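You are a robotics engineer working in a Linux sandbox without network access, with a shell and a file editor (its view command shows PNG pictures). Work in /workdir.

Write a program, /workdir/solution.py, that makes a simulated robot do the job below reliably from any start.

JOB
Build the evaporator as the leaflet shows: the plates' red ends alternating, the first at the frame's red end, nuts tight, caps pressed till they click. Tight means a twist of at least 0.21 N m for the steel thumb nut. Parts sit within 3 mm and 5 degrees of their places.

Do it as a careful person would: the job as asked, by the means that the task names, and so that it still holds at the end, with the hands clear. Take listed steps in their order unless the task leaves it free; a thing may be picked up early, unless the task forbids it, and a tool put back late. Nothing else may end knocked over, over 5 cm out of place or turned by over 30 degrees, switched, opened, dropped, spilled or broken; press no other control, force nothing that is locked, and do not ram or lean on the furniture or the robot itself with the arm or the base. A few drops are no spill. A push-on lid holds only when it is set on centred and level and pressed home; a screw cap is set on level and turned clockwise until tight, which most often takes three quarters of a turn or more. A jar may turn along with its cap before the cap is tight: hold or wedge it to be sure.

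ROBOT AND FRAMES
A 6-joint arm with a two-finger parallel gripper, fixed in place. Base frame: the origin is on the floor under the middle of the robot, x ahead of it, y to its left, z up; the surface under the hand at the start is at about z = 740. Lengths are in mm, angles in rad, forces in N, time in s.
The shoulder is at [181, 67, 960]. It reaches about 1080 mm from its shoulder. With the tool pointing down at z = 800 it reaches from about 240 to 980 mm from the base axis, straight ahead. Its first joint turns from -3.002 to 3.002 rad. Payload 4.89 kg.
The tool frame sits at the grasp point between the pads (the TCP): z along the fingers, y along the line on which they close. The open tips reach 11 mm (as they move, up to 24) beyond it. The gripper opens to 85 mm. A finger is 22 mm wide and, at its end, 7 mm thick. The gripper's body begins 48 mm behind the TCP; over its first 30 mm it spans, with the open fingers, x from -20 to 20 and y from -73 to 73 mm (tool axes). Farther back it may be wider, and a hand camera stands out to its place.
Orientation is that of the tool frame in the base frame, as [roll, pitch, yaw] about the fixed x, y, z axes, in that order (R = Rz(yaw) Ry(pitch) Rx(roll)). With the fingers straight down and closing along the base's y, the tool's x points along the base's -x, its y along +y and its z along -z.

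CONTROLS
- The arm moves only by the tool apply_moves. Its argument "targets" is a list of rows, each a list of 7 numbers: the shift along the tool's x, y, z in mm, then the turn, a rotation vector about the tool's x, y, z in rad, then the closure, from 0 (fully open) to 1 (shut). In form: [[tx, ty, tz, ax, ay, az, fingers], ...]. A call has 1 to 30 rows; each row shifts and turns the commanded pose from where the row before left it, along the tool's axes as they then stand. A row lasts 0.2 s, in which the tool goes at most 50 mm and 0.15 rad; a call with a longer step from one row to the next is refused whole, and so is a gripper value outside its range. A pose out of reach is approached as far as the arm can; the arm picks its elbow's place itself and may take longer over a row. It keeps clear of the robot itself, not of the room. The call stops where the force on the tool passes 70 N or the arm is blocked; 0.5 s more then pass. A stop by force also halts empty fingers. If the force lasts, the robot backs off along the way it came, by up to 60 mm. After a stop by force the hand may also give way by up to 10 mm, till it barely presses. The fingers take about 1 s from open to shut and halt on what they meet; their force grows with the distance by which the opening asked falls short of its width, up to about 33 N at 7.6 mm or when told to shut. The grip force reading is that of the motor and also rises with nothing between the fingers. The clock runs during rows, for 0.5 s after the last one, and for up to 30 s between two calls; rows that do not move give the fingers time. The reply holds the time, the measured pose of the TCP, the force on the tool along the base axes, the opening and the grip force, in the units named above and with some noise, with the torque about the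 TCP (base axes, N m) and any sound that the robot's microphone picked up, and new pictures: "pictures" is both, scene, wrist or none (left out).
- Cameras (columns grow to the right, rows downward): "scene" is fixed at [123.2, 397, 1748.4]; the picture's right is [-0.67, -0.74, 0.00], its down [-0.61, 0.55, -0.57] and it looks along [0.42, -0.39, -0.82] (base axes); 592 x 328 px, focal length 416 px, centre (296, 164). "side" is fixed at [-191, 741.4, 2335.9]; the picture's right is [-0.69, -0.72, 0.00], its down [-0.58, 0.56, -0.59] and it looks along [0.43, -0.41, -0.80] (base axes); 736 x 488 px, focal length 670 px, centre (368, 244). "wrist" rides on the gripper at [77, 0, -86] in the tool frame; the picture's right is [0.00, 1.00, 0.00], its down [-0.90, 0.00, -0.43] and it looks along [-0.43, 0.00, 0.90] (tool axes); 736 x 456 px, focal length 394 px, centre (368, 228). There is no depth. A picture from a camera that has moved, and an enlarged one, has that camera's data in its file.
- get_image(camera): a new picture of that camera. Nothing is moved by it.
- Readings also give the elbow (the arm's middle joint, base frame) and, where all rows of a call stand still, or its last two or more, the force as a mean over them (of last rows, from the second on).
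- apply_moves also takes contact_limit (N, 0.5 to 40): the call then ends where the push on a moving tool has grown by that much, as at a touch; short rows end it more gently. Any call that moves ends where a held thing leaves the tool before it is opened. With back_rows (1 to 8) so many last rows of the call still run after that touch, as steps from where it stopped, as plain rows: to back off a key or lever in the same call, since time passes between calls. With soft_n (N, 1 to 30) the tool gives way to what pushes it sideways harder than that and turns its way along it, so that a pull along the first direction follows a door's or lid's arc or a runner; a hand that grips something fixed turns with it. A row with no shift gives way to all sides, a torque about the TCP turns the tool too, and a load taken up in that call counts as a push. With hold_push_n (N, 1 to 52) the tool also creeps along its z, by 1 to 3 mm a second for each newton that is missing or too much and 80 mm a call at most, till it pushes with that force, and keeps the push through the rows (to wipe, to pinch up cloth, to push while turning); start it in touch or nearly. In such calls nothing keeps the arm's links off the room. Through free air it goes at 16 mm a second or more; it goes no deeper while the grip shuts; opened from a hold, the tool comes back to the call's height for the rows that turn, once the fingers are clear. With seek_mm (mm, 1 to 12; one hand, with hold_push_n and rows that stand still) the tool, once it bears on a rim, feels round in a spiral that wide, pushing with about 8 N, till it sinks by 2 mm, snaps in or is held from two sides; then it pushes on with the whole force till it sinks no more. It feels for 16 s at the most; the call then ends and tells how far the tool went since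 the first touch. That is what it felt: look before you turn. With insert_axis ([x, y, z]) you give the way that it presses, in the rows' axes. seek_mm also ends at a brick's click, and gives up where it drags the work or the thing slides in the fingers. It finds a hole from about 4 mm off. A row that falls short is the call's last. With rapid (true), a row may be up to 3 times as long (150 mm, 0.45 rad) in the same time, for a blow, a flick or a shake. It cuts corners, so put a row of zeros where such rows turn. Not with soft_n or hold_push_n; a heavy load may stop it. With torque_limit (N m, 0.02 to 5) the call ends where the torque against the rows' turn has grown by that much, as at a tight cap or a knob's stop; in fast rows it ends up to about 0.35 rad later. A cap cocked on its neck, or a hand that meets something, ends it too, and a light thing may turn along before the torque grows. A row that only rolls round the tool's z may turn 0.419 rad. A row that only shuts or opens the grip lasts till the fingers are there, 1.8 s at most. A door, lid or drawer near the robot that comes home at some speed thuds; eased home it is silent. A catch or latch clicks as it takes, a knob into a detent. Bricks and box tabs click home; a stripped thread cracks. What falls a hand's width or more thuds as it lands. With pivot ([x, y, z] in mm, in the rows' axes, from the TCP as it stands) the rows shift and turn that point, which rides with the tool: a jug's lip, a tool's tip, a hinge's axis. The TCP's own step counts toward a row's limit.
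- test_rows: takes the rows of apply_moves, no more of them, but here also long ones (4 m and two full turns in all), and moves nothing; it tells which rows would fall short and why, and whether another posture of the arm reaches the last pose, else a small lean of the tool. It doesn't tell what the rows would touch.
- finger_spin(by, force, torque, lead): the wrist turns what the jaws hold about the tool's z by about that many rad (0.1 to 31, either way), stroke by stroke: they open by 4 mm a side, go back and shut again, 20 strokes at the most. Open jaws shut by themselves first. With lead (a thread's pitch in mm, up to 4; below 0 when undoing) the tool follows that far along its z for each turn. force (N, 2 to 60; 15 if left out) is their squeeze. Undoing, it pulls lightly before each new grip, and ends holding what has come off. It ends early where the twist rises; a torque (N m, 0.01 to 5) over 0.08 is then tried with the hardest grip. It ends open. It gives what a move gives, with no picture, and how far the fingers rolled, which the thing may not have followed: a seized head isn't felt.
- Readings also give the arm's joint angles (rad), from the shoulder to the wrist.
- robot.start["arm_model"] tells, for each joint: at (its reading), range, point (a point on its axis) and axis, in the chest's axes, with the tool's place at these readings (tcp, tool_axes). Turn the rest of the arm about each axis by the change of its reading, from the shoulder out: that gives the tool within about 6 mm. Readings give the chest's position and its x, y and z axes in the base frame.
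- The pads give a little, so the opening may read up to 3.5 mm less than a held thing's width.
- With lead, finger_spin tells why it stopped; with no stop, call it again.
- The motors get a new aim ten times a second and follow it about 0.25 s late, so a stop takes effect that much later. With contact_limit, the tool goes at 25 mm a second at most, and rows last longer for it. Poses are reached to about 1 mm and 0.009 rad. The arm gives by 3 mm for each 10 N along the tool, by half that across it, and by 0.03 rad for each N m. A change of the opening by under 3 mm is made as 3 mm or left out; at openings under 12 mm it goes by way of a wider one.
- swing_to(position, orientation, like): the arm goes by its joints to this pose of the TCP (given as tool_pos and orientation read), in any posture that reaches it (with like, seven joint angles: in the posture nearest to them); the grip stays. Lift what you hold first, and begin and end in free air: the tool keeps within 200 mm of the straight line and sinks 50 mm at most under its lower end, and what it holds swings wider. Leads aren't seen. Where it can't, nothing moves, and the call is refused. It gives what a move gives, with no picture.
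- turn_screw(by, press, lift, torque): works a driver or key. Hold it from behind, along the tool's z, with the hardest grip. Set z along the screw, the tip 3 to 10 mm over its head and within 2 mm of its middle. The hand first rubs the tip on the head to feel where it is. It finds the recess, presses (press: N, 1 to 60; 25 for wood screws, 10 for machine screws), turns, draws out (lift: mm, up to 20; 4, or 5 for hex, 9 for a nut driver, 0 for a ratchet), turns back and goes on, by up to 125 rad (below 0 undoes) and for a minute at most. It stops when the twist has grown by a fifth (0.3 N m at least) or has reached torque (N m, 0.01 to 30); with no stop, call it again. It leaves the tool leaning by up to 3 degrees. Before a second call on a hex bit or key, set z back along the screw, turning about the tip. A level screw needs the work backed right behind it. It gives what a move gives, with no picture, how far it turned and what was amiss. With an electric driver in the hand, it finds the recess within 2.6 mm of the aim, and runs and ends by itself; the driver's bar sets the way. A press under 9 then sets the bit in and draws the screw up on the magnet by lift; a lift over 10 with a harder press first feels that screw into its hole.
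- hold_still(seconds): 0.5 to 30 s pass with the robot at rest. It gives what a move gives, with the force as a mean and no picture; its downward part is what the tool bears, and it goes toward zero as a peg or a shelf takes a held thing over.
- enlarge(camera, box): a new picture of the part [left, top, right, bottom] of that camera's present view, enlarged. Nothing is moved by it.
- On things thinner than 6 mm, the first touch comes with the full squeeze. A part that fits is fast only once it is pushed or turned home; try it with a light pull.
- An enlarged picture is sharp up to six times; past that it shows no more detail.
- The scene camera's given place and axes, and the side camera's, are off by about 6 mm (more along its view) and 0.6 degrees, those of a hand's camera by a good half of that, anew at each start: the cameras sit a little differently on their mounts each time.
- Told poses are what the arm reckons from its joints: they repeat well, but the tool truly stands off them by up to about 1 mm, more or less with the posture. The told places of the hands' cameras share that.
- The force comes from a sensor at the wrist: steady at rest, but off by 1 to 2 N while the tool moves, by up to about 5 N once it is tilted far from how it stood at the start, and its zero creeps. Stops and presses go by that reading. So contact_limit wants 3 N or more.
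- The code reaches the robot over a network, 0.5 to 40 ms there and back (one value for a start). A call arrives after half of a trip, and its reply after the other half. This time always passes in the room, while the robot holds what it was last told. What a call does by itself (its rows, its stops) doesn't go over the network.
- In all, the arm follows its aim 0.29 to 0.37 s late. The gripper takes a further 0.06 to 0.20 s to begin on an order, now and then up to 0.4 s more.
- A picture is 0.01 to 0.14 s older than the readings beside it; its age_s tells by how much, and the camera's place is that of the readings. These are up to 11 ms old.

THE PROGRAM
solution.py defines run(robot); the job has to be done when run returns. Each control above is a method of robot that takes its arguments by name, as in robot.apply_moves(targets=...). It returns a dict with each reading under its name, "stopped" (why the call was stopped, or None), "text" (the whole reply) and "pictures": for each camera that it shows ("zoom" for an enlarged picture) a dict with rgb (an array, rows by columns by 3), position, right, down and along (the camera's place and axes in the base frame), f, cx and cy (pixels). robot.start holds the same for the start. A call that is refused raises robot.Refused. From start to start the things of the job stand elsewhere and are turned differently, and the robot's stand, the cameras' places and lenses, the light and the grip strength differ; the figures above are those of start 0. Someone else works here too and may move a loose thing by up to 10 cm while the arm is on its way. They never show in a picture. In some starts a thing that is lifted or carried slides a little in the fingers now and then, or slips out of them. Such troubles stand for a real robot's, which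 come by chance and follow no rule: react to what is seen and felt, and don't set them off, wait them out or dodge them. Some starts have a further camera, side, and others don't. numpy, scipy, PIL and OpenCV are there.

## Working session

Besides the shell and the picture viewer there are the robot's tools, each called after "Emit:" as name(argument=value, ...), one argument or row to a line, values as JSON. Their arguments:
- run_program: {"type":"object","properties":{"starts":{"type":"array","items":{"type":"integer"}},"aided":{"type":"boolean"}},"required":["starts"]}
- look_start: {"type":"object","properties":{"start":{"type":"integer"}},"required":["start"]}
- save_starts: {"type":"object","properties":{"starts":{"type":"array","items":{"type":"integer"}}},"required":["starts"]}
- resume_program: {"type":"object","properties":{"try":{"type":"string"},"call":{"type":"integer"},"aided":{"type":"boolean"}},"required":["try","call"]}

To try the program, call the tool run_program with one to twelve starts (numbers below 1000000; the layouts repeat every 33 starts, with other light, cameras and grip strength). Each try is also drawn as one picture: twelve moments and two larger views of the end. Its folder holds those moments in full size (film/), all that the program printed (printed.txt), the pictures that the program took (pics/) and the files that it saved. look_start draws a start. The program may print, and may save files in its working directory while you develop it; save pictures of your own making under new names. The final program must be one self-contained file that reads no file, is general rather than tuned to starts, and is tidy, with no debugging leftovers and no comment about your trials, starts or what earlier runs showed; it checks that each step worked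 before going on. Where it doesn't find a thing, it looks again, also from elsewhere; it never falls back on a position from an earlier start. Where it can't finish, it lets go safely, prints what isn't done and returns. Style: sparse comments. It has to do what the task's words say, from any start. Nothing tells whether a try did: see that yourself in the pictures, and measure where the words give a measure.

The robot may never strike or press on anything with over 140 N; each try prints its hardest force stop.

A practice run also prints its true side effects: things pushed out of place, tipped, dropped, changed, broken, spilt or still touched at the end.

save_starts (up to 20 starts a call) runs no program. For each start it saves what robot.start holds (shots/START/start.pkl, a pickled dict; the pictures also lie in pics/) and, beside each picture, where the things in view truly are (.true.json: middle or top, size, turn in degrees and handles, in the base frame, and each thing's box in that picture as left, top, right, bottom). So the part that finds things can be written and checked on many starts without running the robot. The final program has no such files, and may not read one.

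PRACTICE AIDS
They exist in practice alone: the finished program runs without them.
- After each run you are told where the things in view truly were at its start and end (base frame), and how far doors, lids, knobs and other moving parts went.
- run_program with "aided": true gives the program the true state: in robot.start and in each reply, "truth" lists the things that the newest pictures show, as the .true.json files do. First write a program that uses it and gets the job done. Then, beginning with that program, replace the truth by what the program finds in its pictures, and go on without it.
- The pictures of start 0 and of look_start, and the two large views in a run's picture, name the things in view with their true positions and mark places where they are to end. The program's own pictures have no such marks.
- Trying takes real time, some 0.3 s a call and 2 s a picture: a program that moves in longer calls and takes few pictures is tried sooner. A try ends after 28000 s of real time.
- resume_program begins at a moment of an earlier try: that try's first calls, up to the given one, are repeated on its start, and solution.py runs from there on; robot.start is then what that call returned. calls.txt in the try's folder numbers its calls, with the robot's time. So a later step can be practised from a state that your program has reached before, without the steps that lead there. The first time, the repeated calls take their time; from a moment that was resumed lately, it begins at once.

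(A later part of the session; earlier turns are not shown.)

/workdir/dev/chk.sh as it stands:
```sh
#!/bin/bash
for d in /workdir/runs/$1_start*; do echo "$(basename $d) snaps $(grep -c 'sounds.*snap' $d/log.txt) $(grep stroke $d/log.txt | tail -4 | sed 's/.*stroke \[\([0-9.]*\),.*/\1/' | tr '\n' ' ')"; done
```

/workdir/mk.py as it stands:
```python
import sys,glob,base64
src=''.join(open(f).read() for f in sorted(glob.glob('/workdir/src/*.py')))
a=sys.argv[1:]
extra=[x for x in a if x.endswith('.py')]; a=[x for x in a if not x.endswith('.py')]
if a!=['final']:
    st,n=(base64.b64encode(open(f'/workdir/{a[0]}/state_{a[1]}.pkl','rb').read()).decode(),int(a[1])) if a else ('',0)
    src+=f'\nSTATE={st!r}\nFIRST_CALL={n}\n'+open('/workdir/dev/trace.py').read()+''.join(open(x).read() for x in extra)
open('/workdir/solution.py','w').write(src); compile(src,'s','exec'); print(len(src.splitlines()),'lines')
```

Emit:
run_program(
  starts=[107,108,109,110,111,112,113,114,115,116,117,118],
)

```text
start 107: the program ran to its end; ended at 1506 s after 1007 calls; force stops 0; side effects: none; picture: runs/051_start107/film.png
truly, at the start (base frame, mm): evaporator frame middle [544.0, -544.0, 780.0], turned -126.0 degrees; channel plate middle [588.0, -216.0, 756.0], turned -125.0 degrees; channel plate middle [199.0, -561.0, 756.0], turned -138.0 degrees; channel plate middle [655.0, -265.0, 756.0], turned -126.0 degrees; channel plate middle [256.0, -621.0, 756.0], turned -139.0 degrees; channel plate middle [722.0, -314.0, 756.0], turned -125.0 degrees; channel plate middle [313.0, -682.0, 756.0], turned -138.0 degrees; channel plate middle [789.0, -363.0, 756.0], turned -126.0 degrees; channel plate middle [370.0, -742.0, 756.0], turned -139.0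 degrees; blue pressure plate middle [441.0, -422.0, 756.0], turned -131.0 degrees; steel thumb nut middle [821.0, -110.0, 748.0], turned 134.0 degrees; steel thumb nut middle [721.0, -88.0, 748.0], turned -144.0 degrees; steel thumb nut middle [875.0, -228.0, 748.0], turned 171.0 degrees; steel thumb nut middle [844.0, -503.0, 748.0], turned -69.0 degrees; yellow port cap middle [208.0, -771.0, 749.0], turned 80.0 degrees; yellow port cap middle [90.0, -790.0, 749.0], turned -138.0 degrees
truly, at the end (base frame, mm): evaporator frame middle [543.0, -544.0, 780.0], turned -126.0 degrees; channel plate middle [543.0, -543.0, 766.0], turned -126.0 degrees; channel plate middle [543.0, -543.0, 769.0], turned 54.0 degrees; channel plate middle [543.0, -543.0, 777.0], turned 54.0 degrees; channel plate middle [544.0, -544.0, 773.0], turned -126.0 degrees; channel plate middle [543.0, -544.0, 785.0], turned 54.0 degrees; channel plate middle [543.0, -544.0, 781.0], turned -126.0 degrees; channel plate middle [543.0, -544.0, 792.0], turned 54.0 degrees; channel plate middle [543.0, -544.0, 788.0], turned -126.0 degrees; blue pressure plate middle [543.0, -543.0, 810.0], turned -126.0 degrees; steel thumb nut middle [561.0, -597.0, 808.0], turned 92.0 degrees; steel thumb nut middle [525.0, -490.0, 808.0], turned -170.0 degrees; steel thumb nut middle [487.0, -543.0, 808.0], turned 135.0 degrees; steel thumb nut middle [600.0, -544.0, 808.0], turned 176.0 degrees; yellow port cap middle [492.0, -591.0, 820.0], turned 121.0 degrees; yellow port cap middle [514.0, -607.0, 820.0], turned -55.0 degrees
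The evaporator is built.
1007 slip press@228 search press@231+2 miss nut@264 search nut@264+2 slip cap@849 search cap@852+2 standup lying cap@865 slip cap@943 search cap@946+2 standup lying cap@959

start 108: the program ran to its end; ended at 1293 s after 853 calls; force stops 0; side effects: none; picture: runs/051_start108/film.png
truly, at the start (base frame, mm): evaporator frame middle [632.0, -413.0, 780.0], turned -127.0 degrees; channel plate middle [685.0, -61.0, 756.0], turned -141.0 degrees; channel plate middle [272.0, -449.0, 756.0], turned -134.0 degrees; channel plate middle [736.0, -126.0, 756.0], turned -142.0 degrees; channel plate middle [332.0, -506.0, 756.0], turned -135.0 degrees; channel plate middle [787.0, -192.0, 756.0], turned -141.0 degrees; channel plate middle [392.0, -563.0, 756.0], turned -134.0 degrees; channel plate middle [838.0, -257.0, 756.0], turned -142.0 degrees; channel plate middle [453.0, -621.0, 756.0], turned -135.0 degrees; blue pressure plate middle [512.0, -285.0, 756.0], turned -142.0 degrees; steel thumb nut middle [902.0, 58.0, 748.0], turned 140.0 degrees; steel thumb nut middle [829.0, 49.0, 748.0], turned -8.0 degrees; steel thumb nut middle [909.0, -12.0, 748.0], turned -46.0 degrees; steel thumb nut middle [890.0, -100.0, 748.0], turned 3.0 degrees; yellow port cap middle [156.0, -578.0, 749.0], turned -64.0 degrees; yellow port cap middle [255.0, -675.0, 749.0], turned -131.0 degrees
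truly, at the end (base frame, mm): evaporator frame middle [632.0, -413.0, 780.0], turned -127.0 degrees; channel plate middle [632.0, -414.0, 773.0], turned -127.0 degrees; channel plate middle [632.0, -414.0, 766.0], turned -128.0 degrees; channel plate middle [631.0, -413.0, 781.0], turned -127.0 degrees; channel plate middle [631.0, -413.0, 769.0], turned 53.0 degrees; channel plate middle [631.0, -414.0, 788.0], turned -128.0 degrees; channel plate middle [631.0, -414.0, 777.0], turned 53.0 degrees; channel plate middle [632.0, -413.0, 792.0], turned 52.0 degrees; channel plate middle [631.0, -413.0, 785.0], turned 53.0 degrees; blue pressure plate middle [631.0, -413.0, 810.0], turned 52.0 degrees; steel thumb nut middle [575.0, -411.0, 808.0], turned -3.0 degrees; steel thumb nut middle [615.0, -359.0, 808.0], turned -45.0 degrees; steel thumb nut middle [688.0, -415.0, 808.0], turned -175.0 degrees; steel thumb nut middle [648.0, -467.0, 808.0], turned -41.0 degrees; yellow port cap middle [578.0, -460.0, 820.0], turned -22.0 degrees; yellow port cap middle [599.0, -476.0, 820.0], turned -78.0 degrees
The evaporator is built.
853

start 109: the program ran to its end; ended at 1273 s after 832 calls; force stops 0; side effects: none; picture: runs/051_start109/film.png
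truly, at the start (base frame, mm): evaporator frame middle [600.0, -439.0, 780.0], turned -133.0 degrees; channel plate middle [639.0, -124.0, 756.0], turned -124.0 degrees; channel plate middle [239.0, -492.0, 756.0], turned -135.0 degrees; channel plate middle [706.0, -173.0, 756.0], turned -125.0 degrees; channel plate middle [299.0, -550.0, 756.0], turned -136.0 degrees; channel plate middle [773.0, -222.0, 756.0], turned -124.0 degrees; channel plate middle [359.0, -608.0, 756.0], turned -135.0 degrees; channel plate middle [841.0, -270.0, 756.0], turned -125.0 degrees; channel plate middle [418.0, -665.0, 756.0], turned -136.0 degrees; blue pressure plate middle [448.0, -263.0, 756.0], turned -135.0 degrees; steel thumb nut middle [715.0, 8.0, 748.0], turned -151.0 degrees; steel thumb nut middle [810.0, 26.0, 748.0], turned 119.0 degrees; steel thumb nut middle [892.0, -29.0, 748.0], turned -172.0 degrees; steel thumb nut middle [1006.0, -123.0, 748.0], turned 107.0 degrees; yellow port cap middle [233.0, -694.0, 749.0], turned -144.0 degrees; yellow port cap middle [124.0, -572.0, 749.0], turned 52.0 degrees
truly, at the end (base frame, mm): evaporator frame middle [600.0, -439.0, 780.0], turned -133.0 degrees; channel plate middle [600.0, -439.0, 769.0], turned 46.0 degrees; channel plate middle [601.0, -439.0, 766.0], turned -133.0 degrees; channel plate middle [600.0, -440.0, 776.0], turned 47.0 degrees; channel plate middle [600.0, -440.0, 773.0], turned -133.0 degrees; channel plate middle [600.0, -439.0, 784.0], turned 47.0 degrees; channel plate middle [600.0, -440.0, 780.0], turned -133.0 degrees; channel plate middle [600.0, -439.0, 792.0], turned 47.0 degrees; channel plate middle [600.0, -439.0, 788.0], turned -133.0 degrees; blue pressure plate middle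 [600.0, -440.0, 810.0], turned -134.0 degrees; steel thumb nut middle [589.0, -384.0, 808.0], turned 174.0 degrees; steel thumb nut middle [611.0, -495.0, 808.0], turned 76.0 degrees; steel thumb nut middle [544.0, -432.0, 808.0], turned -23.0 degrees; steel thumb nut middle [656.0, -447.0, 808.0], turned -71.0 degrees; yellow port cap middle [562.0, -500.0, 820.0], turned -100.0 degrees; yellow port cap middle [543.0, -481.0, 820.0], turned 112.0 degrees
The evaporator is built.
832 seek@224

start 110: the program ran to its end; ended at 1460 s after 984 calls; force stops 0; side effects: none; picture: runs/051_start110/film.png
truly, at the start (base frame, mm): evaporator frame middle [536.0, -534.0, 780.0], turned -122.0 degrees; channel plate middle [576.0, -245.0, 756.0], turned -122.0 degrees; channel plate middle [227.0, -598.0, 756.0], turned -133.0 degrees; channel plate middle [645.0, -291.0, 756.0], turned -123.0 degrees; channel plate middle [289.0, -654.0, 756.0], turned -134.0 degrees; channel plate middle [714.0, -337.0, 756.0], turned -122.0 degrees; channel plate middle [350.0, -710.0, 756.0], turned -133.0 degrees; channel plate middle [784.0, -383.0, 756.0], turned -123.0 degrees; channel plate middle [411.0, -766.0, 756.0], turned -134.0 degrees; blue pressure plate middle [398.0, -423.0, 756.0], turned -146.0 degrees; steel thumb nut middle [799.0, -78.0, 748.0], turned 84.0 degrees; steel thumb nut middle [792.0, -170.0, 748.0], turned 123.0 degrees; steel thumb nut middle [934.0, -303.0, 748.0], turned -104.0 degrees; steel thumb nut middle [999.0, -291.0, 748.0], turned 136.0 degrees; yellow port cap middle [250.0, -859.0, 749.0], turned 67.0 degrees; yellow port cap middle [236.0, -799.0, 749.0], turned -4.0 degrees
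truly, at the end (base frame, mm): evaporator frame middle [536.0, -534.0, 780.0], turned -122.0 degrees; channel plate middle [536.0, -535.0, 766.0], turned -122.0 degrees; channel plate middle [536.0, -534.0, 769.0], turned 58.0 degrees; channel plate middle [537.0, -534.0, 773.0], turned -122.0 degrees; channel plate middle [536.0, -534.0, 776.0], turned 58.0 degrees; channel plate middle [536.0, -534.0, 780.0], turned -122.0 degrees; channel plate middle [536.0, -534.0, 784.0], turned 58.0 degrees; channel plate middle [535.0, -534.0, 788.0], turned -122.0 degrees; channel plate middle [536.0, -535.0, 792.0], turned 58.0 degrees; blue pressure plate middle [536.0, -535.0, 810.0], turned -122.0 degrees; steel thumb nut middle [515.0, -482.0, 808.0], turned 53.0 degrees; steel thumb nut middle [558.0, -586.0, 808.0], turned 100.0 degrees; steel thumb nut middle [480.0, -538.0, 808.0], turned 85.0 degrees; steel thumb nut middle [593.0, -530.0, 808.0], turned 105.0 degrees; yellow port cap middle [561.0, -469.0, 820.0], turned 177.0 degrees; yellow port cap middle [511.0, -600.0, 820.0], turned 54.0 degrees
The evaporator is built.
984 search nut@247+17 seek@361 slip cap@849 search cap@852+2 miss cap@856 standup lying cap@872 standup cap@906

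start 111: the program ran to its end; ended at 1296 s after 849 calls; force stops 0; side effects: none; picture: runs/051_start111/film.png
truly, at the start (base frame, mm): evaporator frame middle [593.0, -582.0, 780.0], turned -133.0 degrees; channel plate middle [663.0, -319.0, 756.0], turned -130.0 degrees; channel plate middle [272.0, -674.0, 756.0], turned -125.0 degrees; channel plate middle [725.0, -374.0, 756.0], turned -131.0 degrees; channel plate middle [341.0, -720.0, 756.0], turned -126.0 degrees; channel plate middle [787.0, -429.0, 756.0], turned -130.0 degrees; channel plate middle [410.0, -766.0, 756.0], turned -125.0 degrees; channel plate middle [849.0, -484.0, 756.0], turned -131.0 degrees; channel plate middle [479.0, -812.0, 756.0], turned -126.0 degrees; blue pressure plate middle [482.0, -494.0, 756.0], turned -137.0 degrees; steel thumb nut middle [905.0, -268.0, 748.0], turned 80.0 degrees; steel thumb nut middle [815.0, -142.0, 748.0], turned 41.0 degrees; steel thumb nut middle [862.0, -304.0, 748.0], turned 77.0 degrees; steel thumb nut middle [1026.0, -415.0, 748.0], turned -51.0 degrees; yellow port cap middle [177.0, -864.0, 749.0], turned 44.0 degrees; yellow port cap middle [330.0, -875.0, 749.0], turned -148.0 degrees
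truly, at the end (base frame, mm): evaporator frame middle [592.0, -582.0, 780.0], turned -133.0 degrees; channel plate middle [593.0, -582.0, 766.0], turned -133.0 degrees; channel plate middle [593.0, -582.0, 769.0], turned 47.0 degrees; channel plate middle [593.0, -581.0, 773.0], turned -134.0 degrees; channel plate middle [592.0, -582.0, 777.0], turned 46.0 degrees; channel plate middle [593.0, -582.0, 785.0], turned 46.0 degrees; channel plate middle [592.0, -582.0, 781.0], turned -134.0 degrees; channel plate middle [592.0, -582.0, 792.0], turned 47.0 degrees; channel plate middle [592.0, -582.0, 789.0], turned -133.0 degrees; blue pressure plate middle [592.0, -582.0, 810.0], turned -134.0 degrees; steel thumb nut middle [536.0, -574.0, 808.0], turned -6.0 degrees; steel thumb nut middle [582.0, -526.0, 808.0], turned 8.0 degrees; steel thumb nut middle [603.0, -637.0, 808.0], turned 43.0 degrees; steel thumb nut middle [649.0, -589.0, 808.0], turned -82.0 degrees; yellow port cap middle [535.0, -623.0, 820.0], turned 81.0 degrees; yellow port cap middle [630.0, -523.0, 820.0], turned -102.0 degrees
The evaporator is built.
849 search chann@31+6

start 112: the program ran to its end; ended at 1336 s after 910 calls; force stops 0; side effects: none; picture: runs/051_start112/film.png
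truly, at the start (base frame, mm): evaporator frame middle [560.0, -392.0, 780.0], turned -135.0 degrees; channel plate middle [611.0, -97.0, 756.0], turned -134.0 degrees; channel plate middle [191.0, -444.0, 756.0], turned -133.0 degrees; channel plate middle [669.0, -156.0, 756.0], turned -135.0 degrees; channel plate middle [253.0, -499.0, 756.0], turned -134.0 degrees; channel plate middle [728.0, -216.0, 756.0], turned -134.0 degrees; channel plate middle [315.0, -554.0, 756.0], turned -133.0 degrees; channel plate middle [786.0, -275.0, 756.0], turned -135.0 degrees; channel plate middle [377.0, -609.0, 756.0], turned -134.0 degrees; blue pressure plate middle [407.0, -298.0, 756.0], turned -138.0 degrees; steel thumb nut middle [697.0, 39.0, 748.0], turned -9.0 degrees; steel thumb nut middle [728.0, -11.0, 748.0], turned -44.0 degrees; steel thumb nut middle [871.0, -158.0, 748.0], turned -118.0 degrees; steel thumb nut middle [899.0, -347.0, 748.0], turned 45.0 degrees; yellow port cap middle [140.0, -605.0, 749.0], turned 85.0 degrees; yellow port cap middle [273.0, -745.0, 749.0], turned -29.0 degrees
truly, at the end (base frame, mm): evaporator frame middle [560.0, -392.0, 780.0], turned -135.0 degrees; channel plate middle [560.0, -391.0, 773.0], turned -135.0 degrees; channel plate middle [560.0, -392.0, 766.0], turned -135.0 degrees; channel plate middle [560.0, -393.0, 781.0], turned -135.0 degrees; channel plate middle [560.0, -393.0, 769.0], turned 46.0 degrees; channel plate middle [560.0, -393.0, 789.0], turned -135.0 degrees; channel plate middle [560.0, -392.0, 777.0], turned 45.0 degrees; channel plate middle [559.0, -392.0, 793.0], turned 45.0 degrees; channel plate middle [560.0, -392.0, 785.0], turned 45.0 degrees; blue pressure plate middle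 [559.0, -393.0, 811.0], turned -135.0 degrees; steel thumb nut middle [551.0, -336.0, 808.0], turned -53.0 degrees; steel thumb nut middle [570.0, -448.0, 808.0], turned -80.0 degrees; steel thumb nut middle [504.0, -383.0, 808.0], turned -153.0 degrees; steel thumb nut middle [616.0, -401.0, 808.0], turned 28.0 degrees; yellow port cap middle [501.0, -432.0, 820.0], turned 131.0 degrees; yellow port cap middle [521.0, -451.0, 820.0], turned 17.0 degrees
The evaporator is built.
910 seek@398

start 113: the program ran to its end; ended at 1321 s after 872 calls; force stops 0; side effects: none; picture: runs/051_start113/film.png
truly, at the start (base frame, mm): evaporator frame middle [446.0, -520.0, 780.0], turned -147.0 degrees; channel plate middle [484.0, -201.0, 756.0], turned -135.0 degrees; channel plate middle [97.0, -527.0, 756.0], turned -136.0 degrees; channel plate middle [542.0, -261.0, 756.0], turned -136.0 degrees; channel plate middle [156.0, -586.0, 756.0], turned -137.0 degrees; channel plate middle [599.0, -322.0, 756.0], turned -135.0 degrees; channel plate middle [214.0, -645.0, 756.0], turned -136.0 degrees; channel plate middle [656.0, -382.0, 756.0], turned -136.0 degrees; channel plate middle [273.0, -704.0, 756.0], turned -137.0 degrees; blue pressure plate middle [304.0, -400.0, 756.0], turned -118.0 degrees; steel thumb nut middle [605.0, -44.0, 748.0], turned -158.0 degrees; steel thumb nut middle [730.0, -236.0, 748.0], turned -6.0 degrees; steel thumb nut middle [688.0, -148.0, 748.0], turned 180.0 degrees; steel thumb nut middle [810.0, -123.0, 748.0], turned -11.0 degrees; yellow port cap middle [96.0, -733.0, 749.0], turned -71.0 degrees; yellow port cap middle [106.0, -828.0, 749.0], turned -115.0 degrees
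truly, at the end (base frame, mm): evaporator frame middle [446.0, -520.0, 780.0], turned -147.0 degrees; channel plate middle [446.0, -521.0, 766.0], turned -147.0 degrees; channel plate middle [446.0, -520.0, 769.0], turned 33.0 degrees; channel plate middle [446.0, -521.0, 773.0], turned -147.0 degrees; channel plate middle [446.0, -521.0, 776.0], turned 33.0 degrees; channel plate middle [446.0, -521.0, 780.0], turned -147.0 degrees; channel plate middle [445.0, -520.0, 784.0], turned 33.0 degrees; channel plate middle [446.0, -521.0, 788.0], turned -147.0 degrees; channel plate middle [446.0, -520.0, 792.0], turned 33.0 degrees; blue pressure plate middle [445.0, -521.0, 810.0], turned -147.0 degrees; steel thumb nut middle [448.0, -464.0, 808.0], turned 165.0 degrees; steel thumb nut middle [393.0, -500.0, 808.0], turned 177.0 degrees; steel thumb nut middle [444.0, -577.0, 808.0], turned 133.0 degrees; steel thumb nut middle [499.0, -541.0, 808.0], turned -172.0 degrees; yellow port cap middle [380.0, -547.0, 820.0], turned -49.0 degrees; yellow port cap middle [496.0, -472.0, 820.0], turned -63.0 degrees
The evaporator is built.
872 miss nut@237 search nut@237+2

start 114: the program ran to its end; ended at 1289 s after 863 calls; force stops 0; side effects: none; picture: runs/051_start114/film.png
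truly, at the start (base frame, mm): evaporator frame middle [566.0, -420.0, 780.0], turned -134.0 degrees; channel plate middle [661.0, -82.0, 756.0], turned -144.0 degrees; channel plate middle [266.0, -481.0, 756.0], turned -146.0 degrees; channel plate middle [707.0, -151.0, 756.0], turned -145.0 degrees; channel plate middle [313.0, -549.0, 756.0], turned -147.0 degrees; channel plate middle [754.0, -219.0, 756.0], turned -144.0 degrees; channel plate middle [360.0, -618.0, 756.0], turned -146.0 degrees; channel plate middle [801.0, -288.0, 756.0], turned -145.0 degrees; channel plate middle [407.0, -686.0, 756.0], turned -147.0 degrees; blue pressure plate middle [455.0, -326.0, 756.0], turned -138.0 degrees; steel thumb nut middle [939.0, -39.0, 748.0], turned -22.0 degrees; steel thumb nut middle [848.0, -19.0, 748.0], turned -137.0 degrees; steel thumb nut middle [886.0, -59.0, 748.0], turned -56.0 degrees; steel thumb nut middle [923.0, -403.0, 748.0], turned -135.0 degrees; yellow port cap middle [92.0, -633.0, 749.0], turned 151.0 degrees; yellow port cap middle [214.0, -738.0, 749.0], turned 131.0 degrees
truly, at the end (base frame, mm): evaporator frame middle [566.0, -420.0, 780.0], turned -134.0 degrees; channel plate middle [566.0, -421.0, 773.0], turned -134.0 degrees; channel plate middle [567.0, -420.0, 766.0], turned -134.0 degrees; channel plate middle [566.0, -420.0, 776.0], turned 46.0 degrees; channel plate middle [566.0, -420.0, 769.0], turned 46.0 degrees; channel plate middle [566.0, -420.0, 784.0], turned 46.0 degrees; channel plate middle [566.0, -420.0, 780.0], turned -134.0 degrees; channel plate middle [566.0, -420.0, 792.0], turned 46.0 degrees; channel plate middle [566.0, -420.0, 788.0], turned -134.0 degrees; blue pressure plate middle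 [566.0, -420.0, 810.0], turned -134.0 degrees; steel thumb nut middle [510.0, -412.0, 808.0], turned 162.0 degrees; steel thumb nut middle [556.0, -364.0, 808.0], turned -170.0 degrees; steel thumb nut middle [576.0, -475.0, 808.0], turned -99.0 degrees; steel thumb nut middle [622.0, -428.0, 808.0], turned 121.0 degrees; yellow port cap middle [508.0, -460.0, 820.0], turned -162.0 degrees; yellow port cap middle [527.0, -479.0, 820.0], turned -173.0 degrees
The evaporator is built.
863 aims2@193

start 115: the program ran to its end; ended at 1461 s after 969 calls; force stops 0; side effects: none; picture: runs/051_start115/film.png
truly, at the start (base frame, mm): evaporator frame middle [627.0, -544.0, 780.0], turned -130.0 degrees; channel plate middle [651.0, -219.0, 756.0], turned -133.0 degrees; channel plate middle [284.0, -615.0, 756.0], turned -128.0 degrees; channel plate middle [709.0, -278.0, 756.0], turned -134.0 degrees; channel plate middle [350.0, -666.0, 756.0], turned -129.0 degrees; channel plate middle [768.0, -336.0, 756.0], turned -133.0 degrees; channel plate middle [416.0, -716.0, 756.0], turned -128.0 degrees; channel plate middle [827.0, -395.0, 756.0], turned -134.0 degrees; channel plate middle [482.0, -766.0, 756.0], turned -129.0 degrees; blue pressure plate middle [485.0, -454.0, 756.0], turned -141.0 degrees; steel thumb nut middle [826.0, -184.0, 748.0], turned -92.0 degrees; steel thumb nut middle [883.0, -127.0, 748.0], turned -8.0 degrees; steel thumb nut middle [901.0, -242.0, 748.0], turned -37.0 degrees; steel thumb nut middle [955.0, -201.0, 748.0], turned -110.0 degrees; yellow port cap middle [213.0, -909.0, 749.0], turned 144.0 degrees; yellow port cap middle [273.0, -899.0, 749.0], turned 144.0 degrees
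truly, at the end (base frame, mm): evaporator frame middle [627.0, -544.0, 780.0], turned -130.0 degrees; channel plate middle [627.0, -544.0, 766.0], turned -130.0 degrees; channel plate middle [627.0, -544.0, 773.0], turned -130.0 degrees; channel plate middle [627.0, -545.0, 777.0], turned 50.0 degrees; channel plate middle [626.0, -545.0, 781.0], turned -130.0 degrees; channel plate middle [627.0, -545.0, 785.0], turned 50.0 degrees; channel plate middle [628.0, -545.0, 789.0], turned -130.0 degrees; channel plate middle [627.0, -545.0, 793.0], turned 50.0 degrees; blue pressure plate middle [627.0, -545.0, 811.0], turned -130.0 degrees; steel thumb nut middle [613.0, -490.0, 808.0], turned -124.0 degrees; steel thumb nut middle [641.0, -599.0, 808.0], turned -50.0 degrees; steel thumb nut middle [571.0, -540.0, 808.0], turned -77.0 degrees; steel thumb nut middle [684.0, -549.0, 808.0], turned -88.0 degrees; yellow port cap middle [661.0, -483.0, 820.0], turned -155.0 degrees; yellow port cap middle [682.0, -501.0, 820.0], turned -175.0 degrees; yellow port cap middle [572.0, -589.0, 820.0], turned 151.0 degrees
The evaporator is built.
969 slip nut@443 seated False@453 search nut@453+4 miss lying@459 search nut@459+2 miss lying@463 search nut@463+6 standup lying nut@483

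start 116: the program ran to its end; ended at 1277 s after 850 calls; force stops 0; side effects: none; picture: runs/051_start116/film.png
truly, at the start (base frame, mm): evaporator frame middle [550.0, -548.0, 780.0], turned -138.0 degrees; channel plate middle [587.0, -193.0, 756.0], turned -137.0 degrees; channel plate middle [224.0, -598.0, 756.0], turned -132.0 degrees; channel plate middle [642.0, -255.0, 756.0], turned -138.0 degrees; channel plate middle [287.0, -652.0, 756.0], turned -133.0 degrees; channel plate middle [697.0, -317.0, 756.0], turned -137.0 degrees; channel plate middle [349.0, -707.0, 756.0], turned -132.0 degrees; channel plate middle [752.0, -379.0, 756.0], turned -138.0 degrees; channel plate middle [412.0, -761.0, 756.0], turned -133.0 degrees; blue pressure plate middle [419.0, -427.0, 756.0], turned -138.0 degrees; steel thumb nut middle [747.0, -151.0, 748.0], turned 0.0 degrees; steel thumb nut middle [774.0, -73.0, 748.0], turned 140.0 degrees; steel thumb nut middle [800.0, -181.0, 748.0], turned -133.0 degrees; steel thumb nut middle [865.0, -428.0, 748.0], turned 166.0 degrees; yellow port cap middle [137.0, -706.0, 749.0], turned 115.0 degrees; yellow port cap middle [90.0, -786.0, 749.0], turned -68.0 degrees
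truly, at the end (base frame, mm): evaporator frame middle [550.0, -547.0, 780.0], turned -138.0 degrees; channel plate middle [551.0, -547.0, 766.0], turned -138.0 degrees; channel plate middle [550.0, -547.0, 769.0], turned 42.0 degrees; channel plate middle [551.0, -547.0, 773.0], turned -138.0 degrees; channel plate middle [549.0, -548.0, 776.0], turned 42.0 degrees; channel plate middle [550.0, -547.0, 780.0], turned -138.0 degrees; channel plate middle [549.0, -547.0, 784.0], turned 42.0 degrees; channel plate middle [550.0, -547.0, 788.0], turned -138.0 degrees; channel plate middle [550.0, -547.0, 792.0], turned 42.0 degrees; blue pressure plate middle [550.0, -547.0, 810.0], turned -138.0 degrees; steel thumb nut middle [544.0, -491.0, 808.0], turned -38.0 degrees; steel thumb nut middle [556.0, -603.0, 808.0], turned 91.0 degrees; steel thumb nut middle [494.0, -535.0, 808.0], turned 30.0 degrees; steel thumb nut middle [605.0, -559.0, 808.0], turned -9.0 degrees; yellow port cap middle [490.0, -583.0, 820.0], turned 147.0 degrees; yellow port cap middle [508.0, -603.0, 820.0], turned -16.0 degrees
The evaporator is built.
850

start 117: the program ran to its end; ended at 1352 s after 880 calls; force stops 0; side effects: none; picture: runs/051_start117/film.png
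truly, at the start (base frame, mm): evaporator frame middle [545.0, -624.0, 780.0], turned -148.0 degrees; channel plate middle [600.0, -292.0, 756.0], turned -136.0 degrees; channel plate middle [219.0, -651.0, 756.0], turned -136.0 degrees; channel plate middle [656.0, -353.0, 756.0], turned -137.0 degrees; channel plate middle [278.0, -709.0, 756.0], turned -137.0 degrees; channel plate middle [712.0, -415.0, 756.0], turned -136.0 degrees; channel plate middle [337.0, -768.0, 756.0], turned -136.0 degrees; channel plate middle [768.0, -476.0, 756.0], turned -137.0 degrees; channel plate middle [395.0, -827.0, 756.0], turned -137.0 degrees; blue pressure plate middle [430.0, -470.0, 756.0], turned -133.0 degrees; steel thumb nut middle [859.0, -293.0, 748.0], turned 109.0 degrees; steel thumb nut middle [761.0, -159.0, 748.0], turned 37.0 degrees; steel thumb nut middle [794.0, -302.0, 748.0], turned -36.0 degrees; steel thumb nut middle [973.0, -370.0, 748.0], turned -160.0 degrees; yellow port cap middle [125.0, -837.0, 749.0], turned 57.0 degrees; yellow port cap middle [166.0, -812.0, 749.0], turned -76.0 degrees
truly, at the end (base frame, mm): evaporator frame middle [545.0, -623.0, 780.0], turned -148.0 degrees; channel plate middle [545.0, -624.0, 766.0], turned -148.0 degrees; channel plate middle [545.0, -623.0, 770.0], turned 32.0 degrees; channel plate middle [544.0, -624.0, 773.0], turned -148.0 degrees; channel plate middle [544.0, -623.0, 777.0], turned 32.0 degrees; channel plate middle [544.0, -623.0, 781.0], turned -148.0 degrees; channel plate middle [545.0, -623.0, 785.0], turned 32.0 degrees; channel plate middle [545.0, -624.0, 789.0], turned -148.0 degrees; channel plate middle [544.0, -623.0, 793.0], turned 32.0 degrees; blue pressure plate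 middle [545.0, -623.0, 811.0], turned -148.0 degrees; steel thumb nut middle [492.0, -602.0, 808.0], turned 91.0 degrees; steel thumb nut middle [548.0, -567.0, 808.0], turned 0.0 degrees; steel thumb nut middle [542.0, -680.0, 808.0], turned -67.0 degrees; steel thumb nut middle [597.0, -644.0, 808.0], turned -77.0 degrees; yellow port cap middle [494.0, -671.0, 820.0], turned 113.0 degrees; yellow port cap middle [480.0, -648.0, 820.0], turned -43.0 degrees
The evaporator is built.
880 slip chann@90 search chann@93+2 slip nut@403 search nut@406+2 standup nut@420 miss lying@511 seek@533

start 118: the program ran to its end; ended at 1270 s after 873 calls; force stops 0; side effects: none; picture: runs/051_start118/film.png
truly, at the start (base frame, mm): evaporator frame middle [585.0, -421.0, 780.0], turned 41.0 degrees; channel plate middle [595.0, -96.0, 756.0], turned -130.0 degrees; channel plate middle [215.0, -482.0, 756.0], turned -130.0 degrees; channel plate middle [657.0, -151.0, 756.0], turned -131.0 degrees; channel plate middle [279.0, -534.0, 756.0], turned -131.0 degrees; channel plate middle [720.0, -206.0, 756.0], turned -130.0 degrees; channel plate middle [344.0, -587.0, 756.0], turned -130.0 degrees; channel plate middle [782.0, -261.0, 756.0], turned -131.0 degrees; channel plate middle [408.0, -639.0, 756.0], turned -131.0 degrees; blue pressure plate middle [435.0, -291.0, 756.0], turned -131.0 degrees; steel thumb nut middle [754.0, 75.0, 748.0], turned 174.0 degrees; steel thumb nut middle [778.0, -26.0, 748.0], turned -81.0 degrees; steel thumb nut middle [878.0, -116.0, 748.0], turned -27.0 degrees; steel thumb nut middle [938.0, -162.0, 748.0], turned 160.0 degrees; yellow port cap middle [155.0, -714.0, 749.0], turned 124.0 degrees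; yellow port cap middle [198.0, -643.0, 749.0], turned -9.0 degrees
truly, at the end (base frame, mm): evaporator frame middle [585.0, -421.0, 780.0], turned 41.0 degrees; channel plate middle [586.0, -421.0, 769.0], turned -139.0 degrees; channel plate middle [585.0, -422.0, 766.0], turned 41.0 degrees; channel plate middle [586.0, -421.0, 776.0], turned -139.0 degrees; channel plate middle [585.0, -420.0, 773.0], turned 41.0 degrees; channel plate middle [585.0, -421.0, 784.0], turned -139.0 degrees; channel plate middle [585.0, -421.0, 780.0], turned 42.0 degrees; channel plate middle [585.0, -421.0, 792.0], turned -139.0 degrees; channel plate middle [585.0, -421.0, 788.0], turned 42.0 degrees; blue pressure plate middle [586.0, -421.0, 810.0], turned -138.0 degrees; steel thumb nut middle [579.0, -365.0, 808.0], turned 147.0 degrees; steel thumb nut middle [591.0, -478.0, 808.0], turned -157.0 degrees; steel thumb nut middle [640.0, -434.0, 808.0], turned 136.0 degrees; steel thumb nut middle [530.0, -409.0, 808.0], turned 52.0 degrees; yellow port cap middle [628.0, -366.0, 820.0], turned 164.0 degrees; yellow port cap middle [646.0, -386.0, 820.0], turned 19.0 degrees
The evaporator is built.
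873 miss nut@247 search nut@247+2 seek@791 seek@813 seek@838 seek@865
```

```bash
cd /workdir && dev/chk.sh 051; diff -r src /tmp/src_v12 && echo same; python mk.py final && wc solution.py && python -m py_compile solution.py && grep -nE "open\(|truth|trace|debug|BRIEF|log\.txt|imwrite|\.save\(" solution.py; grep -n "#" solution.py | head -80
```

```text
051_start107 snaps 4 0.48 0.34 0.45 0.45 
051_start108 snaps 4 0.5 0.39 0.31 0.35 
051_start109 snaps 4 0.49 0.65 0.29 0.29 
051_start110 snaps 4 0.4 0.4 0.25 0.27 
051_start111 snaps 4 0.37 0.35 0.29 0.3 
051_start112 snaps 4 0.47 0.39 0.36 0.49 
051_start113 snaps 4 0.34 0.34 0.29 0.27 
051_start114 snaps 4 0.53 0.43 0.32 0.32 
051_start115 snaps 4 0.37 0.29 0.34 0.35 
051_start116 snaps 4 0.4 0.31 0.28 0.29 
051_start117 snaps 4 0.62 0.66 0.39 0.28 
051_start118 snaps 4 0.51 0.32 0.29 0.3 
same
1522 lines
 1522  9794 75692 solution.py
20:# ---------------------------------------------------------------- geometry
81:# ---------------------------------------------------------------- the arm
214:# ---------------------------------------------------------------- the parts' edges
291:# How firmly a fit holds on to: shift x, y, z; turn x, y, z; the swell of all edges by blur or glare.
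311:        # Its width between the pads, their opening on the way in, the heights of their tips and of the hold.
340:# ---------------------------------------------------------------- pictures
500:# ---------------------------------------------------------------- finding parts
711:# ---------------------------------------------------------------- room for the hand
770:# ---------------------------------------------------------------- the job
791:    # ---- getting about
857:    # ---- looking
1040:    # ---- picking up
1058:                # One that has rolled against a rack can be taken by the top of its faces.
1209:    # ---- righting a fallen nut or cap
1302:    # ---- putting in place
1354:                # A pin that has stopped the plate has tipped that end up; the next try keeps away from it.
1406:    # ---- the nuts
1474:    # ---- the caps
1492:    # ---- the whole
```

```bash
cd /workdir && sed -n 1,215p solution.py
```

```text
"""Builds the plate evaporator: channel plates, pressure plate, thumb nuts and port caps."""
from contextlib import suppress
from functools import partial
from itertools import chain, permutations, product, takewhile

import cv2
import numpy as np
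from scipy.ndimage import gaussian_filter1d
from scipy.spatial.transform import Rotation

TABLE = 740.0
UP = np.array([0.0, 0.0, 1.0])
FULL_GAP = 85.3


class Failed(Exception):
    pass


# ---------------------------------------------------------------- geometry

def vec(*a):
    return np.array(a, float)


def norm(v):
    return float(np.linalg.norm(v))


def unit(v):
    return v / np.maximum(np.linalg.norm(v, axis=-1, keepdims=True), 1e-9)


def rotv(v):
    return Rotation.from_rotvec(v).as_matrix()


def turn_of(R):
    return Rotation.from_matrix(R).as_rotvec()


def rotz(a):
    return rotv(a * UP)


def down(yaw, pitch=0.0):
    """Tool axes with the fingers down; the camera looks towards yaw, and pitch swings the tips that way."""
    return rotz(yaw) @ rotv([0, -pitch, 0]) @ np.diag([-1.0, 1.0, -1.0])


class Pose:
    def __init__(self, t, R=np.eye(3)):
        self.t, self.R = np.array(t, float), R

    def __matmul__(self, other):
        return Pose(self.at(other.t), self.R @ other.R)

    def at(self, points):
        return np.asarray(points, float) @ self.R.T + self.t

    def inv(self):
        return Pose(-self.R.T @ self.t, self.R.T)

    def shifted(self, by):
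        return Pose(self.t + by, self.R)

    @property
    def yaw(self):
        return float(np.arctan2(self.R[1, 0], self.R[0, 0]))


def flat(x, y, z, yaw=0.0):
    return Pose([x, y, z], rotz(yaw))


def tip_reach(gap):
    """How far the fingertips stand beyond the TCP at an opening."""
    return np.sqrt(57.15 ** 2 - (gap / 2 - 5.2) ** 2) - 33.1


# ---------------------------------------------------------------- the arm

class Arm:
    WRIST_BACK, WRIST_LINK, WRIST_SIDE, STRETCH, ROLL_LIMIT = 242.0, 100.0, 134.0, 813.0, 2.98

    def __init__(self, robot):
        self.robot, self.read = robot, robot.start
        chest = Pose(self.read["chest position"], np.array(self.read["chest axes"], float).T)
        self.base = chest.at(self.read["arm_model"]["point"][0])
        self.closure = float(np.clip(1 - self.gap / FULL_GAP, 0, 1))
        self.aim = self.pose
        self.sounds = []

    @property
    def pose(self):
        return Pose(self.read["tool_pos"], Rotation.from_euler("xyz", self.read["orientation"]).as_matrix())

    @property
    def gap(self):
        return self.read["finger_gap"]

    def bearing(self, point):
        d = point - self.base
        return float(np.arctan2(d[1], d[0]))

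    def wrist(self, point, z):
        """The wrist's centre, and the axes that the last joint's angle is counted from."""
        centre = point - self.WRIST_BACK * z
        a = self.bearing(centre) - np.arcsin(min(1.0, self.WRIST_SIDE / norm((centre - self.base)[:2])))
        side = vec(-np.sin(a), np.cos(a), 0)
        out = unit(np.cross(z, side))
        return centre, out, np.cross(out, z), side

    def roll(self, pose):
        _, out, across, _ = self.wrist(pose.t, pose.R[:, 2])
        return float(np.arctan2(pose.R[:, 0] @ across, -pose.R[:, 0] @ out))

    def rolled(self, point, z, roll):
        _, out, across, _ = self.wrist(point, z)
        x = across * np.sin(roll) - out * np.cos(roll)
        return Pose(point, np.column_stack([x, np.cross(z, x), z]))

    def forearm_end(self, pose):
        centre, out, _, side = self.wrist(pose.t, pose.R[:, 2])
        return centre - self.WRIST_LINK * out - self.WRIST_SIDE * side

    def reaches(self, pose):
        d = self.forearm_end(pose) - self.base
        clear_of_body = norm(d[:2]) > 230 and -1.49 - 0.00079 * norm(d[:2]) < np.arctan2(d[1], d[0]) < 2.05
        return clear_of_body and norm(d) < self.STRETCH and abs(self.roll(pose)) < self.ROLL_LIMIT

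    def note(self, reply):
        self.read = reply
        self.sounds += [str(v) for k, v in reply.items() if "sound" in k or "hear" in k]

    def clicked(self):
        return any(word in sound for sound in self.sounds for word in ("click", "snap"))

    def rows(self, rows, **options):
        """Runs rows; tells whether all of them ran in full."""
        rows = [[float(v) for v in row] for row in rows]
        for i in range(0, len(rows), 30):
            self.note(self.robot.apply_moves(targets=rows[i:i + 30], **options))
            if self.read["stopped"] or any(k.startswith("out of reach") for k in self.read):
                return False
        return True

    def pulled_in(self, pose):
        """The pose, brought towards the robot or round to its front as far as it takes to reach it."""
        inward = unit((self.base - pose.t) * [1, 1, 0])
        nearer = (pose.shifted(d * way) for d in range(0, 320, 8) for way in (inward, np.cross(inward, UP)))
        return next((p for p in nearer if self.reaches(p)), pose)

    def path(self, start, goal, n):
        """Poses along a straight line, with the last joint turning evenly so that it stays in range."""
        z0, z1, r0, r1 = start.R[:, 2], goal.R[:, 2], self.roll(start), self.roll(goal)
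        return [self.rolled(start.t + (goal.t - start.t) * s, unit(z0 + (z1 - z0) * s), r0 + (r1 - r0) * s)
                for s in np.arange(1, n) / n] + [goal]

    def leg(self, start, goal, step):
        n = int(max(1, np.ceil(norm(goal.t - start.t) / step)))
        while True:
            path = self.path(start, goal, n)
            steps = [a.inv() @ b for a, b in zip([start] + path, path)]
            rows = [[*s.t, *turn_of(s.R), self.closure] for s in steps]
            most = max(norm(row[3:6]) for row in rows)
            if most < 0.145:
                return rows
            n = max(n + 1, int(n * most / 0.145))

    def move(self, *goals, step=45.0, gap=None, rest=1, **options):
        if gap is not None:
            self.closure = float(np.clip(1 - gap / FULL_GAP, 0, 1))
        start = self.aim
        rows = [row for a, b in zip((start,) + goals, goals) for row in self.leg(a, b, step)]
        done = self.rows(rows + [[0] * 6 + [self.closure]] * rest, **options)
        goal, now = goals[-1], self.pose
        if not done and "contact_limit" in options and len(goals) == 1:
            way = unit(goal.t - start.t)
            self.aim = Pose(start.t + way * (way @ (now.t - start.t)), goal.R)
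        elif not done:
            self.aim = now
        elif options:
            self.aim = goal
        else:
            self.aim = Pose((goal.t + now.t) / 2, rotv(0.3 * turn_of(now.R @ goal.R.T)) @ goal.R)
        return done

    def settle(self, goal, **options):
        """Moves, and repeats the move until the reading agrees with the goal."""
        for slack in (0.4, 0.5, 0.6, 0.7, 0.8, 0.9):
            if not self.move(goal, **options):
                return False
            now = self.pose
            if norm((now.t - goal.t)[:2]) < slack and abs(turn_of(now.R @ goal.R.T)[2]) < 0.0055:
                break
        return True

    def grip(self, gap):
        self.closure = float(np.clip(1 - gap / FULL_GAP, 0, 1))
        self.rows([[0] * 6 + [self.closure]] * 2)

    def twist(self, angle, **options):
        """Rolls the tool round its own z."""
        n = int(np.ceil(abs(angle) / 0.4))
        done = self.rows([[0, 0, 0, 0, 0, angle / n, self.closure]] * n, **options)
        self.aim = self.aim @ Pose([0, 0, 0], rotz(angle)) if done else self.pose
        return done

    def seek(self):
        """Feels round for a hole straight below, and pushes down into it."""
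        self.rows([[0] * 6 + [self.closure]] * 2, hold_push_n=8, seek_mm=4, insert_axis=(-self.pose.R[2]).tolist())
        self.aim = self.pose
# ---------------------------------------------------------------- the parts' edges
```

```bash
cd /workdir && sed -n 1300,1522p solution.py
```

```text
        self.loose[part].append(spot)

    # ---- putting in place

    def choose_turn(self, seat):
        """The seat, turned as far as the held part allows to where the hand has most room."""
        part = self.held
        turns = np.arange(0, 6.28, np.pi / 18) if part.round else [0] if part is PLATE else [0, np.pi]
        boxes = self.leaflet + [(pose, (low, high)) for pose, (low, high) in self.bulk() + self.studs()
                                if norm((low + high)[:2] / 2 - seat.t[:2]) > 5 or high[0] - low[0] > 40]

        def worth(turned):
            tool = self.frame @ turned @ self.in_hand.inv()
            room = self.room(tool, part.width + 12, boxes) if self.arm.reaches(tool.shifted(60 * UP)) else -100
            return min(room, 8) - 0.5 * abs(self.arm.roll(tool))

        return max((seat @ flat(0, 0, 0, turn) for turn in turns), key=worth)

    def aim_at(self, seat):
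        """The tool's pose that seats the held part, from one view of both, and whether that showed the frame."""
        part, turned = self.held, self.choose_turn(seat)
        tool = self.raised(self.frame @ turned @ self.in_hand.inv())
        along, across, _ = self.frame.R.T
        if part.round:
            aside = -50 * unit(tool.R[:, 0] * [1, 1, 0])
        elif part is COVER:
            aside = 135 * across * np.sign(across @ (self.arm.base - tool.t))
        else:
            aside = along * np.clip(along @ (self.arm.aim.t - tool.t), -170, 170)
        self.go(tool.shifted(aside))
        view = self.look()
        seen = self.see_held(view)
        x, _, z = self.in_hand.inv().at([0, 0, tip_reach(part.width)])
        if part.round and not seen or part is PLATE and (abs(x) > 13 or z > 1):
            raise Slipped("the part has shifted in the fingers")
        sure = self.see_frame(view)
        target = (self.frame if part.round else self.frame_for(tool)) @ turned
        if part.round:
            post = self.frame @ flat(*seat.t[:2], 0)
            fit = Fit(STUD_EDGES if part is NUT else PORT_EDGES, post, view, CENTRED)
            if fit.good(0.7) and apart(fit.pose, post) < 3:
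                target, sure = target.shifted(fit.pose.t - post.t), True
        return target @ self.in_hand.inv(), sure

    def place(self, seat, entry, slack):
        """Lowers the held part from the height `entry` until it rests within `slack` of its seat in the frame."""
        arm, part = self.arm, self.held
        for n, aside in enumerate((0, 0, 0.8, -0.8, 1.4, -1.4)):
            before = self.in_hand
            tool, sure = self.aim_at(seat)
            if not sure and (part.round or n == 2):
                self.find_frame()
                continue
            if part is PLATE:
                # A pin that has stopped the plate has tipped that end up; the next try keeps away from it.
                tipped = np.clip(turn_of(before.R.T @ self.in_hand.R)[1] / 0.03, -1, 1)
                tool = tool.shifted((tool @ self.in_hand).R @ [min(0.4 * n, 1.2) * tipped, aside, 0])
            over = tool.shifted((entry + 5 - seat.t[2]) * self.frame.R[:, 2])
            self.go(self.raised(tool))
            if arm.move(over, step=5, gap=0, contact_limit=8):
                arm.settle(over)
            self.check_grip()
            sinks = arm.move(tool.shifted(-2 * UP), step=4, contact_limit=5)
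            sinks = sinks and arm.move(tool.shifted(-9 * UP), step=1.5, contact_limit=4)
            self.check_grip()
            if arm.pose.t[2] - tool.t[2] > slack and sure and part is not PLATE:
                arm.seek()
                self.check_grip()
            if not sinks and arm.pose.t[2] - tool.t[2] <= slack:
                return
            self.rise()
        raise Slipped("the %s does not go onto its place as it is held" % part.name)

    def is_seated(self, part, seat):
        """Looks whether a part sits in its place, from other sides too if the first view does not show it there."""
        def shows_it(view):
            self.see_frame(view)
            fit = Fit(NUT_FACE if part is NUT else part.edges, self.frame @ seat, view, ROUND if part.round else TILTED)
            off = (self.frame @ seat).inv() @ fit.pose
            return fit.good() and norm(off.t[:2]) < 2.8 and abs(off.t[2]) < 3 and norm(turn_of(off.R)) < 0.05

        self.built.append((part, seat))
        seated = shows_it(self.look()) or any(map(shows_it, self.look_round(self.frame.at(seat.t), TABLE + 190)))
        self.built.pop()
        return seated

    def mount_part(self, part, seat, entry, slack):
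        """Fetches a part and puts it in its seat; one that is lost on the way or sits amiss is fetched again."""
        for _ in range(8):
            try:
                self.fetch(part)
                self.place(seat, entry, slack)
                if part is CAP:
                    self.arm.move(self.arm.aim.shifted(-12 * UP), step=1, contact_limit=17)
                self.let_go()
                felt_home = part is NUT
            except Slipped:
                self.put_aside()
                felt_home = False
            self.lost_at = self.arm.aim.t
            if felt_home or apart(self.arm.aim, self.frame @ seat) < 100 and self.is_seated(part, seat):
                self.built.append((part, seat))
                self.lost_at = None
                return
        raise Failed("the %s could not be put in its place" % part.name)

    # ---- the nuts

    def over_nut(self, stud, top):
        """Brings the open fingers down round a nut on its stud, with the nut's face at about the height `top`."""
        arm = self.arm
        for _ in range(3):
            tool = arm.rolled(self.frame.at([*stud, 135]), -UP, -SWING)
            self.go(tool.shifted(-50 * tool.R[:, 0]), NUT.width + 11)
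            view = self.look()
            sure = self.see_frame(view)
            nut = self.frame @ flat(*stud, top - NUT.height)
            fit = Fit(NUT_FACE, nut, view, ROUND)
            if fit.good() and apart(fit.pose, nut) < 3:
                nut = fit.pose
            elif not sure:
                self.find_frame()
                continue
            low = arm.rolled(vec(*nut.t[:2], TABLE + STACK_TOP + COVER_TOP + 3.5 + tip_reach(NUT.width)), -UP, -SWING)
            arm.move(self.raised(low), low.shifted(24 * UP))
            if arm.move(low, step=5, contact_limit=7):
                return low
            self.rise()
        raise Failed("the fingers do not get round a nut")

    def stroke(self, low, snug):
        """Grips the nut, turns it until it is tight, the pads slip on it or the wrist's swing ends, and lets go.
        Gives the twist that the nut stood at once, and the most that it stood."""
        arm = self.arm
        arm.settle(low)
        zero, at_once, most, now = arm.read["wrist_torque"][2], 0.0, 0.0, 0.0
        arm.grip(0)
        if abs(arm.gap - NUT.width) > 4.5:
            raise Failed("there is no nut on a stud")
        if snug or not arm.twist(2 * SWING, torque_limit=0.15):
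            while most < TIGHT and arm.roll(arm.pose) < SWING and (most < HOLDING or now > most - 0.13):
                early = arm.roll(arm.pose) < 0.75 - SWING
                arm.twist(0.08 if early or most > 0.28 else 0.16)
                now = arm.read["wrist_torque"][2] - zero
                most = max(most, now)
                at_once = most if early else at_once
        arm.grip(NUT.width + 11)
        return at_once, most

    def add_nut(self, stud):
        """Sets a nut on a stud and runs it down nearly to the pressure plate."""
        self.mount_part(NUT, flat(*stud, THREAD_START), STUD_TOP, 7)
        low = self.over_nut(stud, THREAD_START + NUT.height)
        for n in range(7):
            if n:
                self.arm.twist(-2 * SWING)
            if self.stroke(low, False)[1] > 0:
                break
        self.rise()

    def tighten(self):
        """Goes round the nuts crosswise until none of them gives any more."""
        most = dict.fromkeys(STUDS, 0.0)
        for _ in range(14):
            holding = 0
            for stud in STUDS:
                low = self.over_nut(stud, STACK_TOP + COVER_TOP + NUT.height)
                at_once, most[stud] = self.stroke(low, most[stud] > 0.15)
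                holding += at_once >= HOLDING
                self.rise()
            if holding == len(STUDS):
                return
        raise Failed("the nuts do not come tight")

    # ---- the caps

    def add_cap(self, port):
        """Presses a cap onto a port; if that gives no click, the shut fingertips press it again."""
        arm = self.arm
        arm.sounds.clear()
        self.mount_part(CAP, flat(*port, CAP_SEAT), STACK_TOP + PORT_TOP, 5)
        if not arm.clicked():
            top = arm.rolled(self.frame.at([*port, CAP_SEAT + CAP.height + tip_reach(0)]), -UP, 0)
            self.go(self.raised(top), 0)
            arm.grip(0)
            arm.move(top.shifted(8 * UP), step=10)
            arm.move(top.shifted(-12 * UP), step=1, contact_limit=26)
            high = arm.pose.t[2] - top.t[2]
            self.rise()
            if not arm.clicked() and abs(high) > 2:
                raise Failed("a cap does not click home")

    # ---- the whole

    def steps(self):
        plates = [flat(0, 0, BED + k * PLATE_PITCH, k * np.pi) for k in range(PLATE.count)]
        return ([("finding the parts", self.begin)]
                + [("plate %d" % k, partial(self.mount_part, PLATE, seat, PIN_TOP, 11)) for k, seat in enumerate(plates, 1)]
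                + [("the pressure plate", partial(self.mount_part, COVER, flat(0, 0, STACK_TOP), STUD_TOP, 11))]
                + [("nut %d" % k, partial(self.add_nut, stud)) for k, stud in enumerate(STUDS, 1)]
                + [("tightening the nuts", self.tighten)]
                + [("cap %d" % k, partial(self.add_cap, port)) for k, port in enumerate(PORTS, 1)])

    def stand_clear(self):
        """Puts back what is still held, and lifts the open hand away."""
        if self.held:
            with suppress(Failed):
                self.put_aside()
        self.let_go()
        self.arm.move(self.arm.pulled_in(self.arm.aim.shifted(50 * UP)))


def run(robot):
    job = Job(robot)
    steps = job.steps()
    try:
        while steps:
            steps[0][1]()
            steps.pop(0)
        print("The evaporator is built.")
    except (Failed, robot.Refused) as reason:
        print("Stopped: %s. Not done: %s." % (reason, ", ".join(name for name, _ in steps)))
    job.stand_clear()
```

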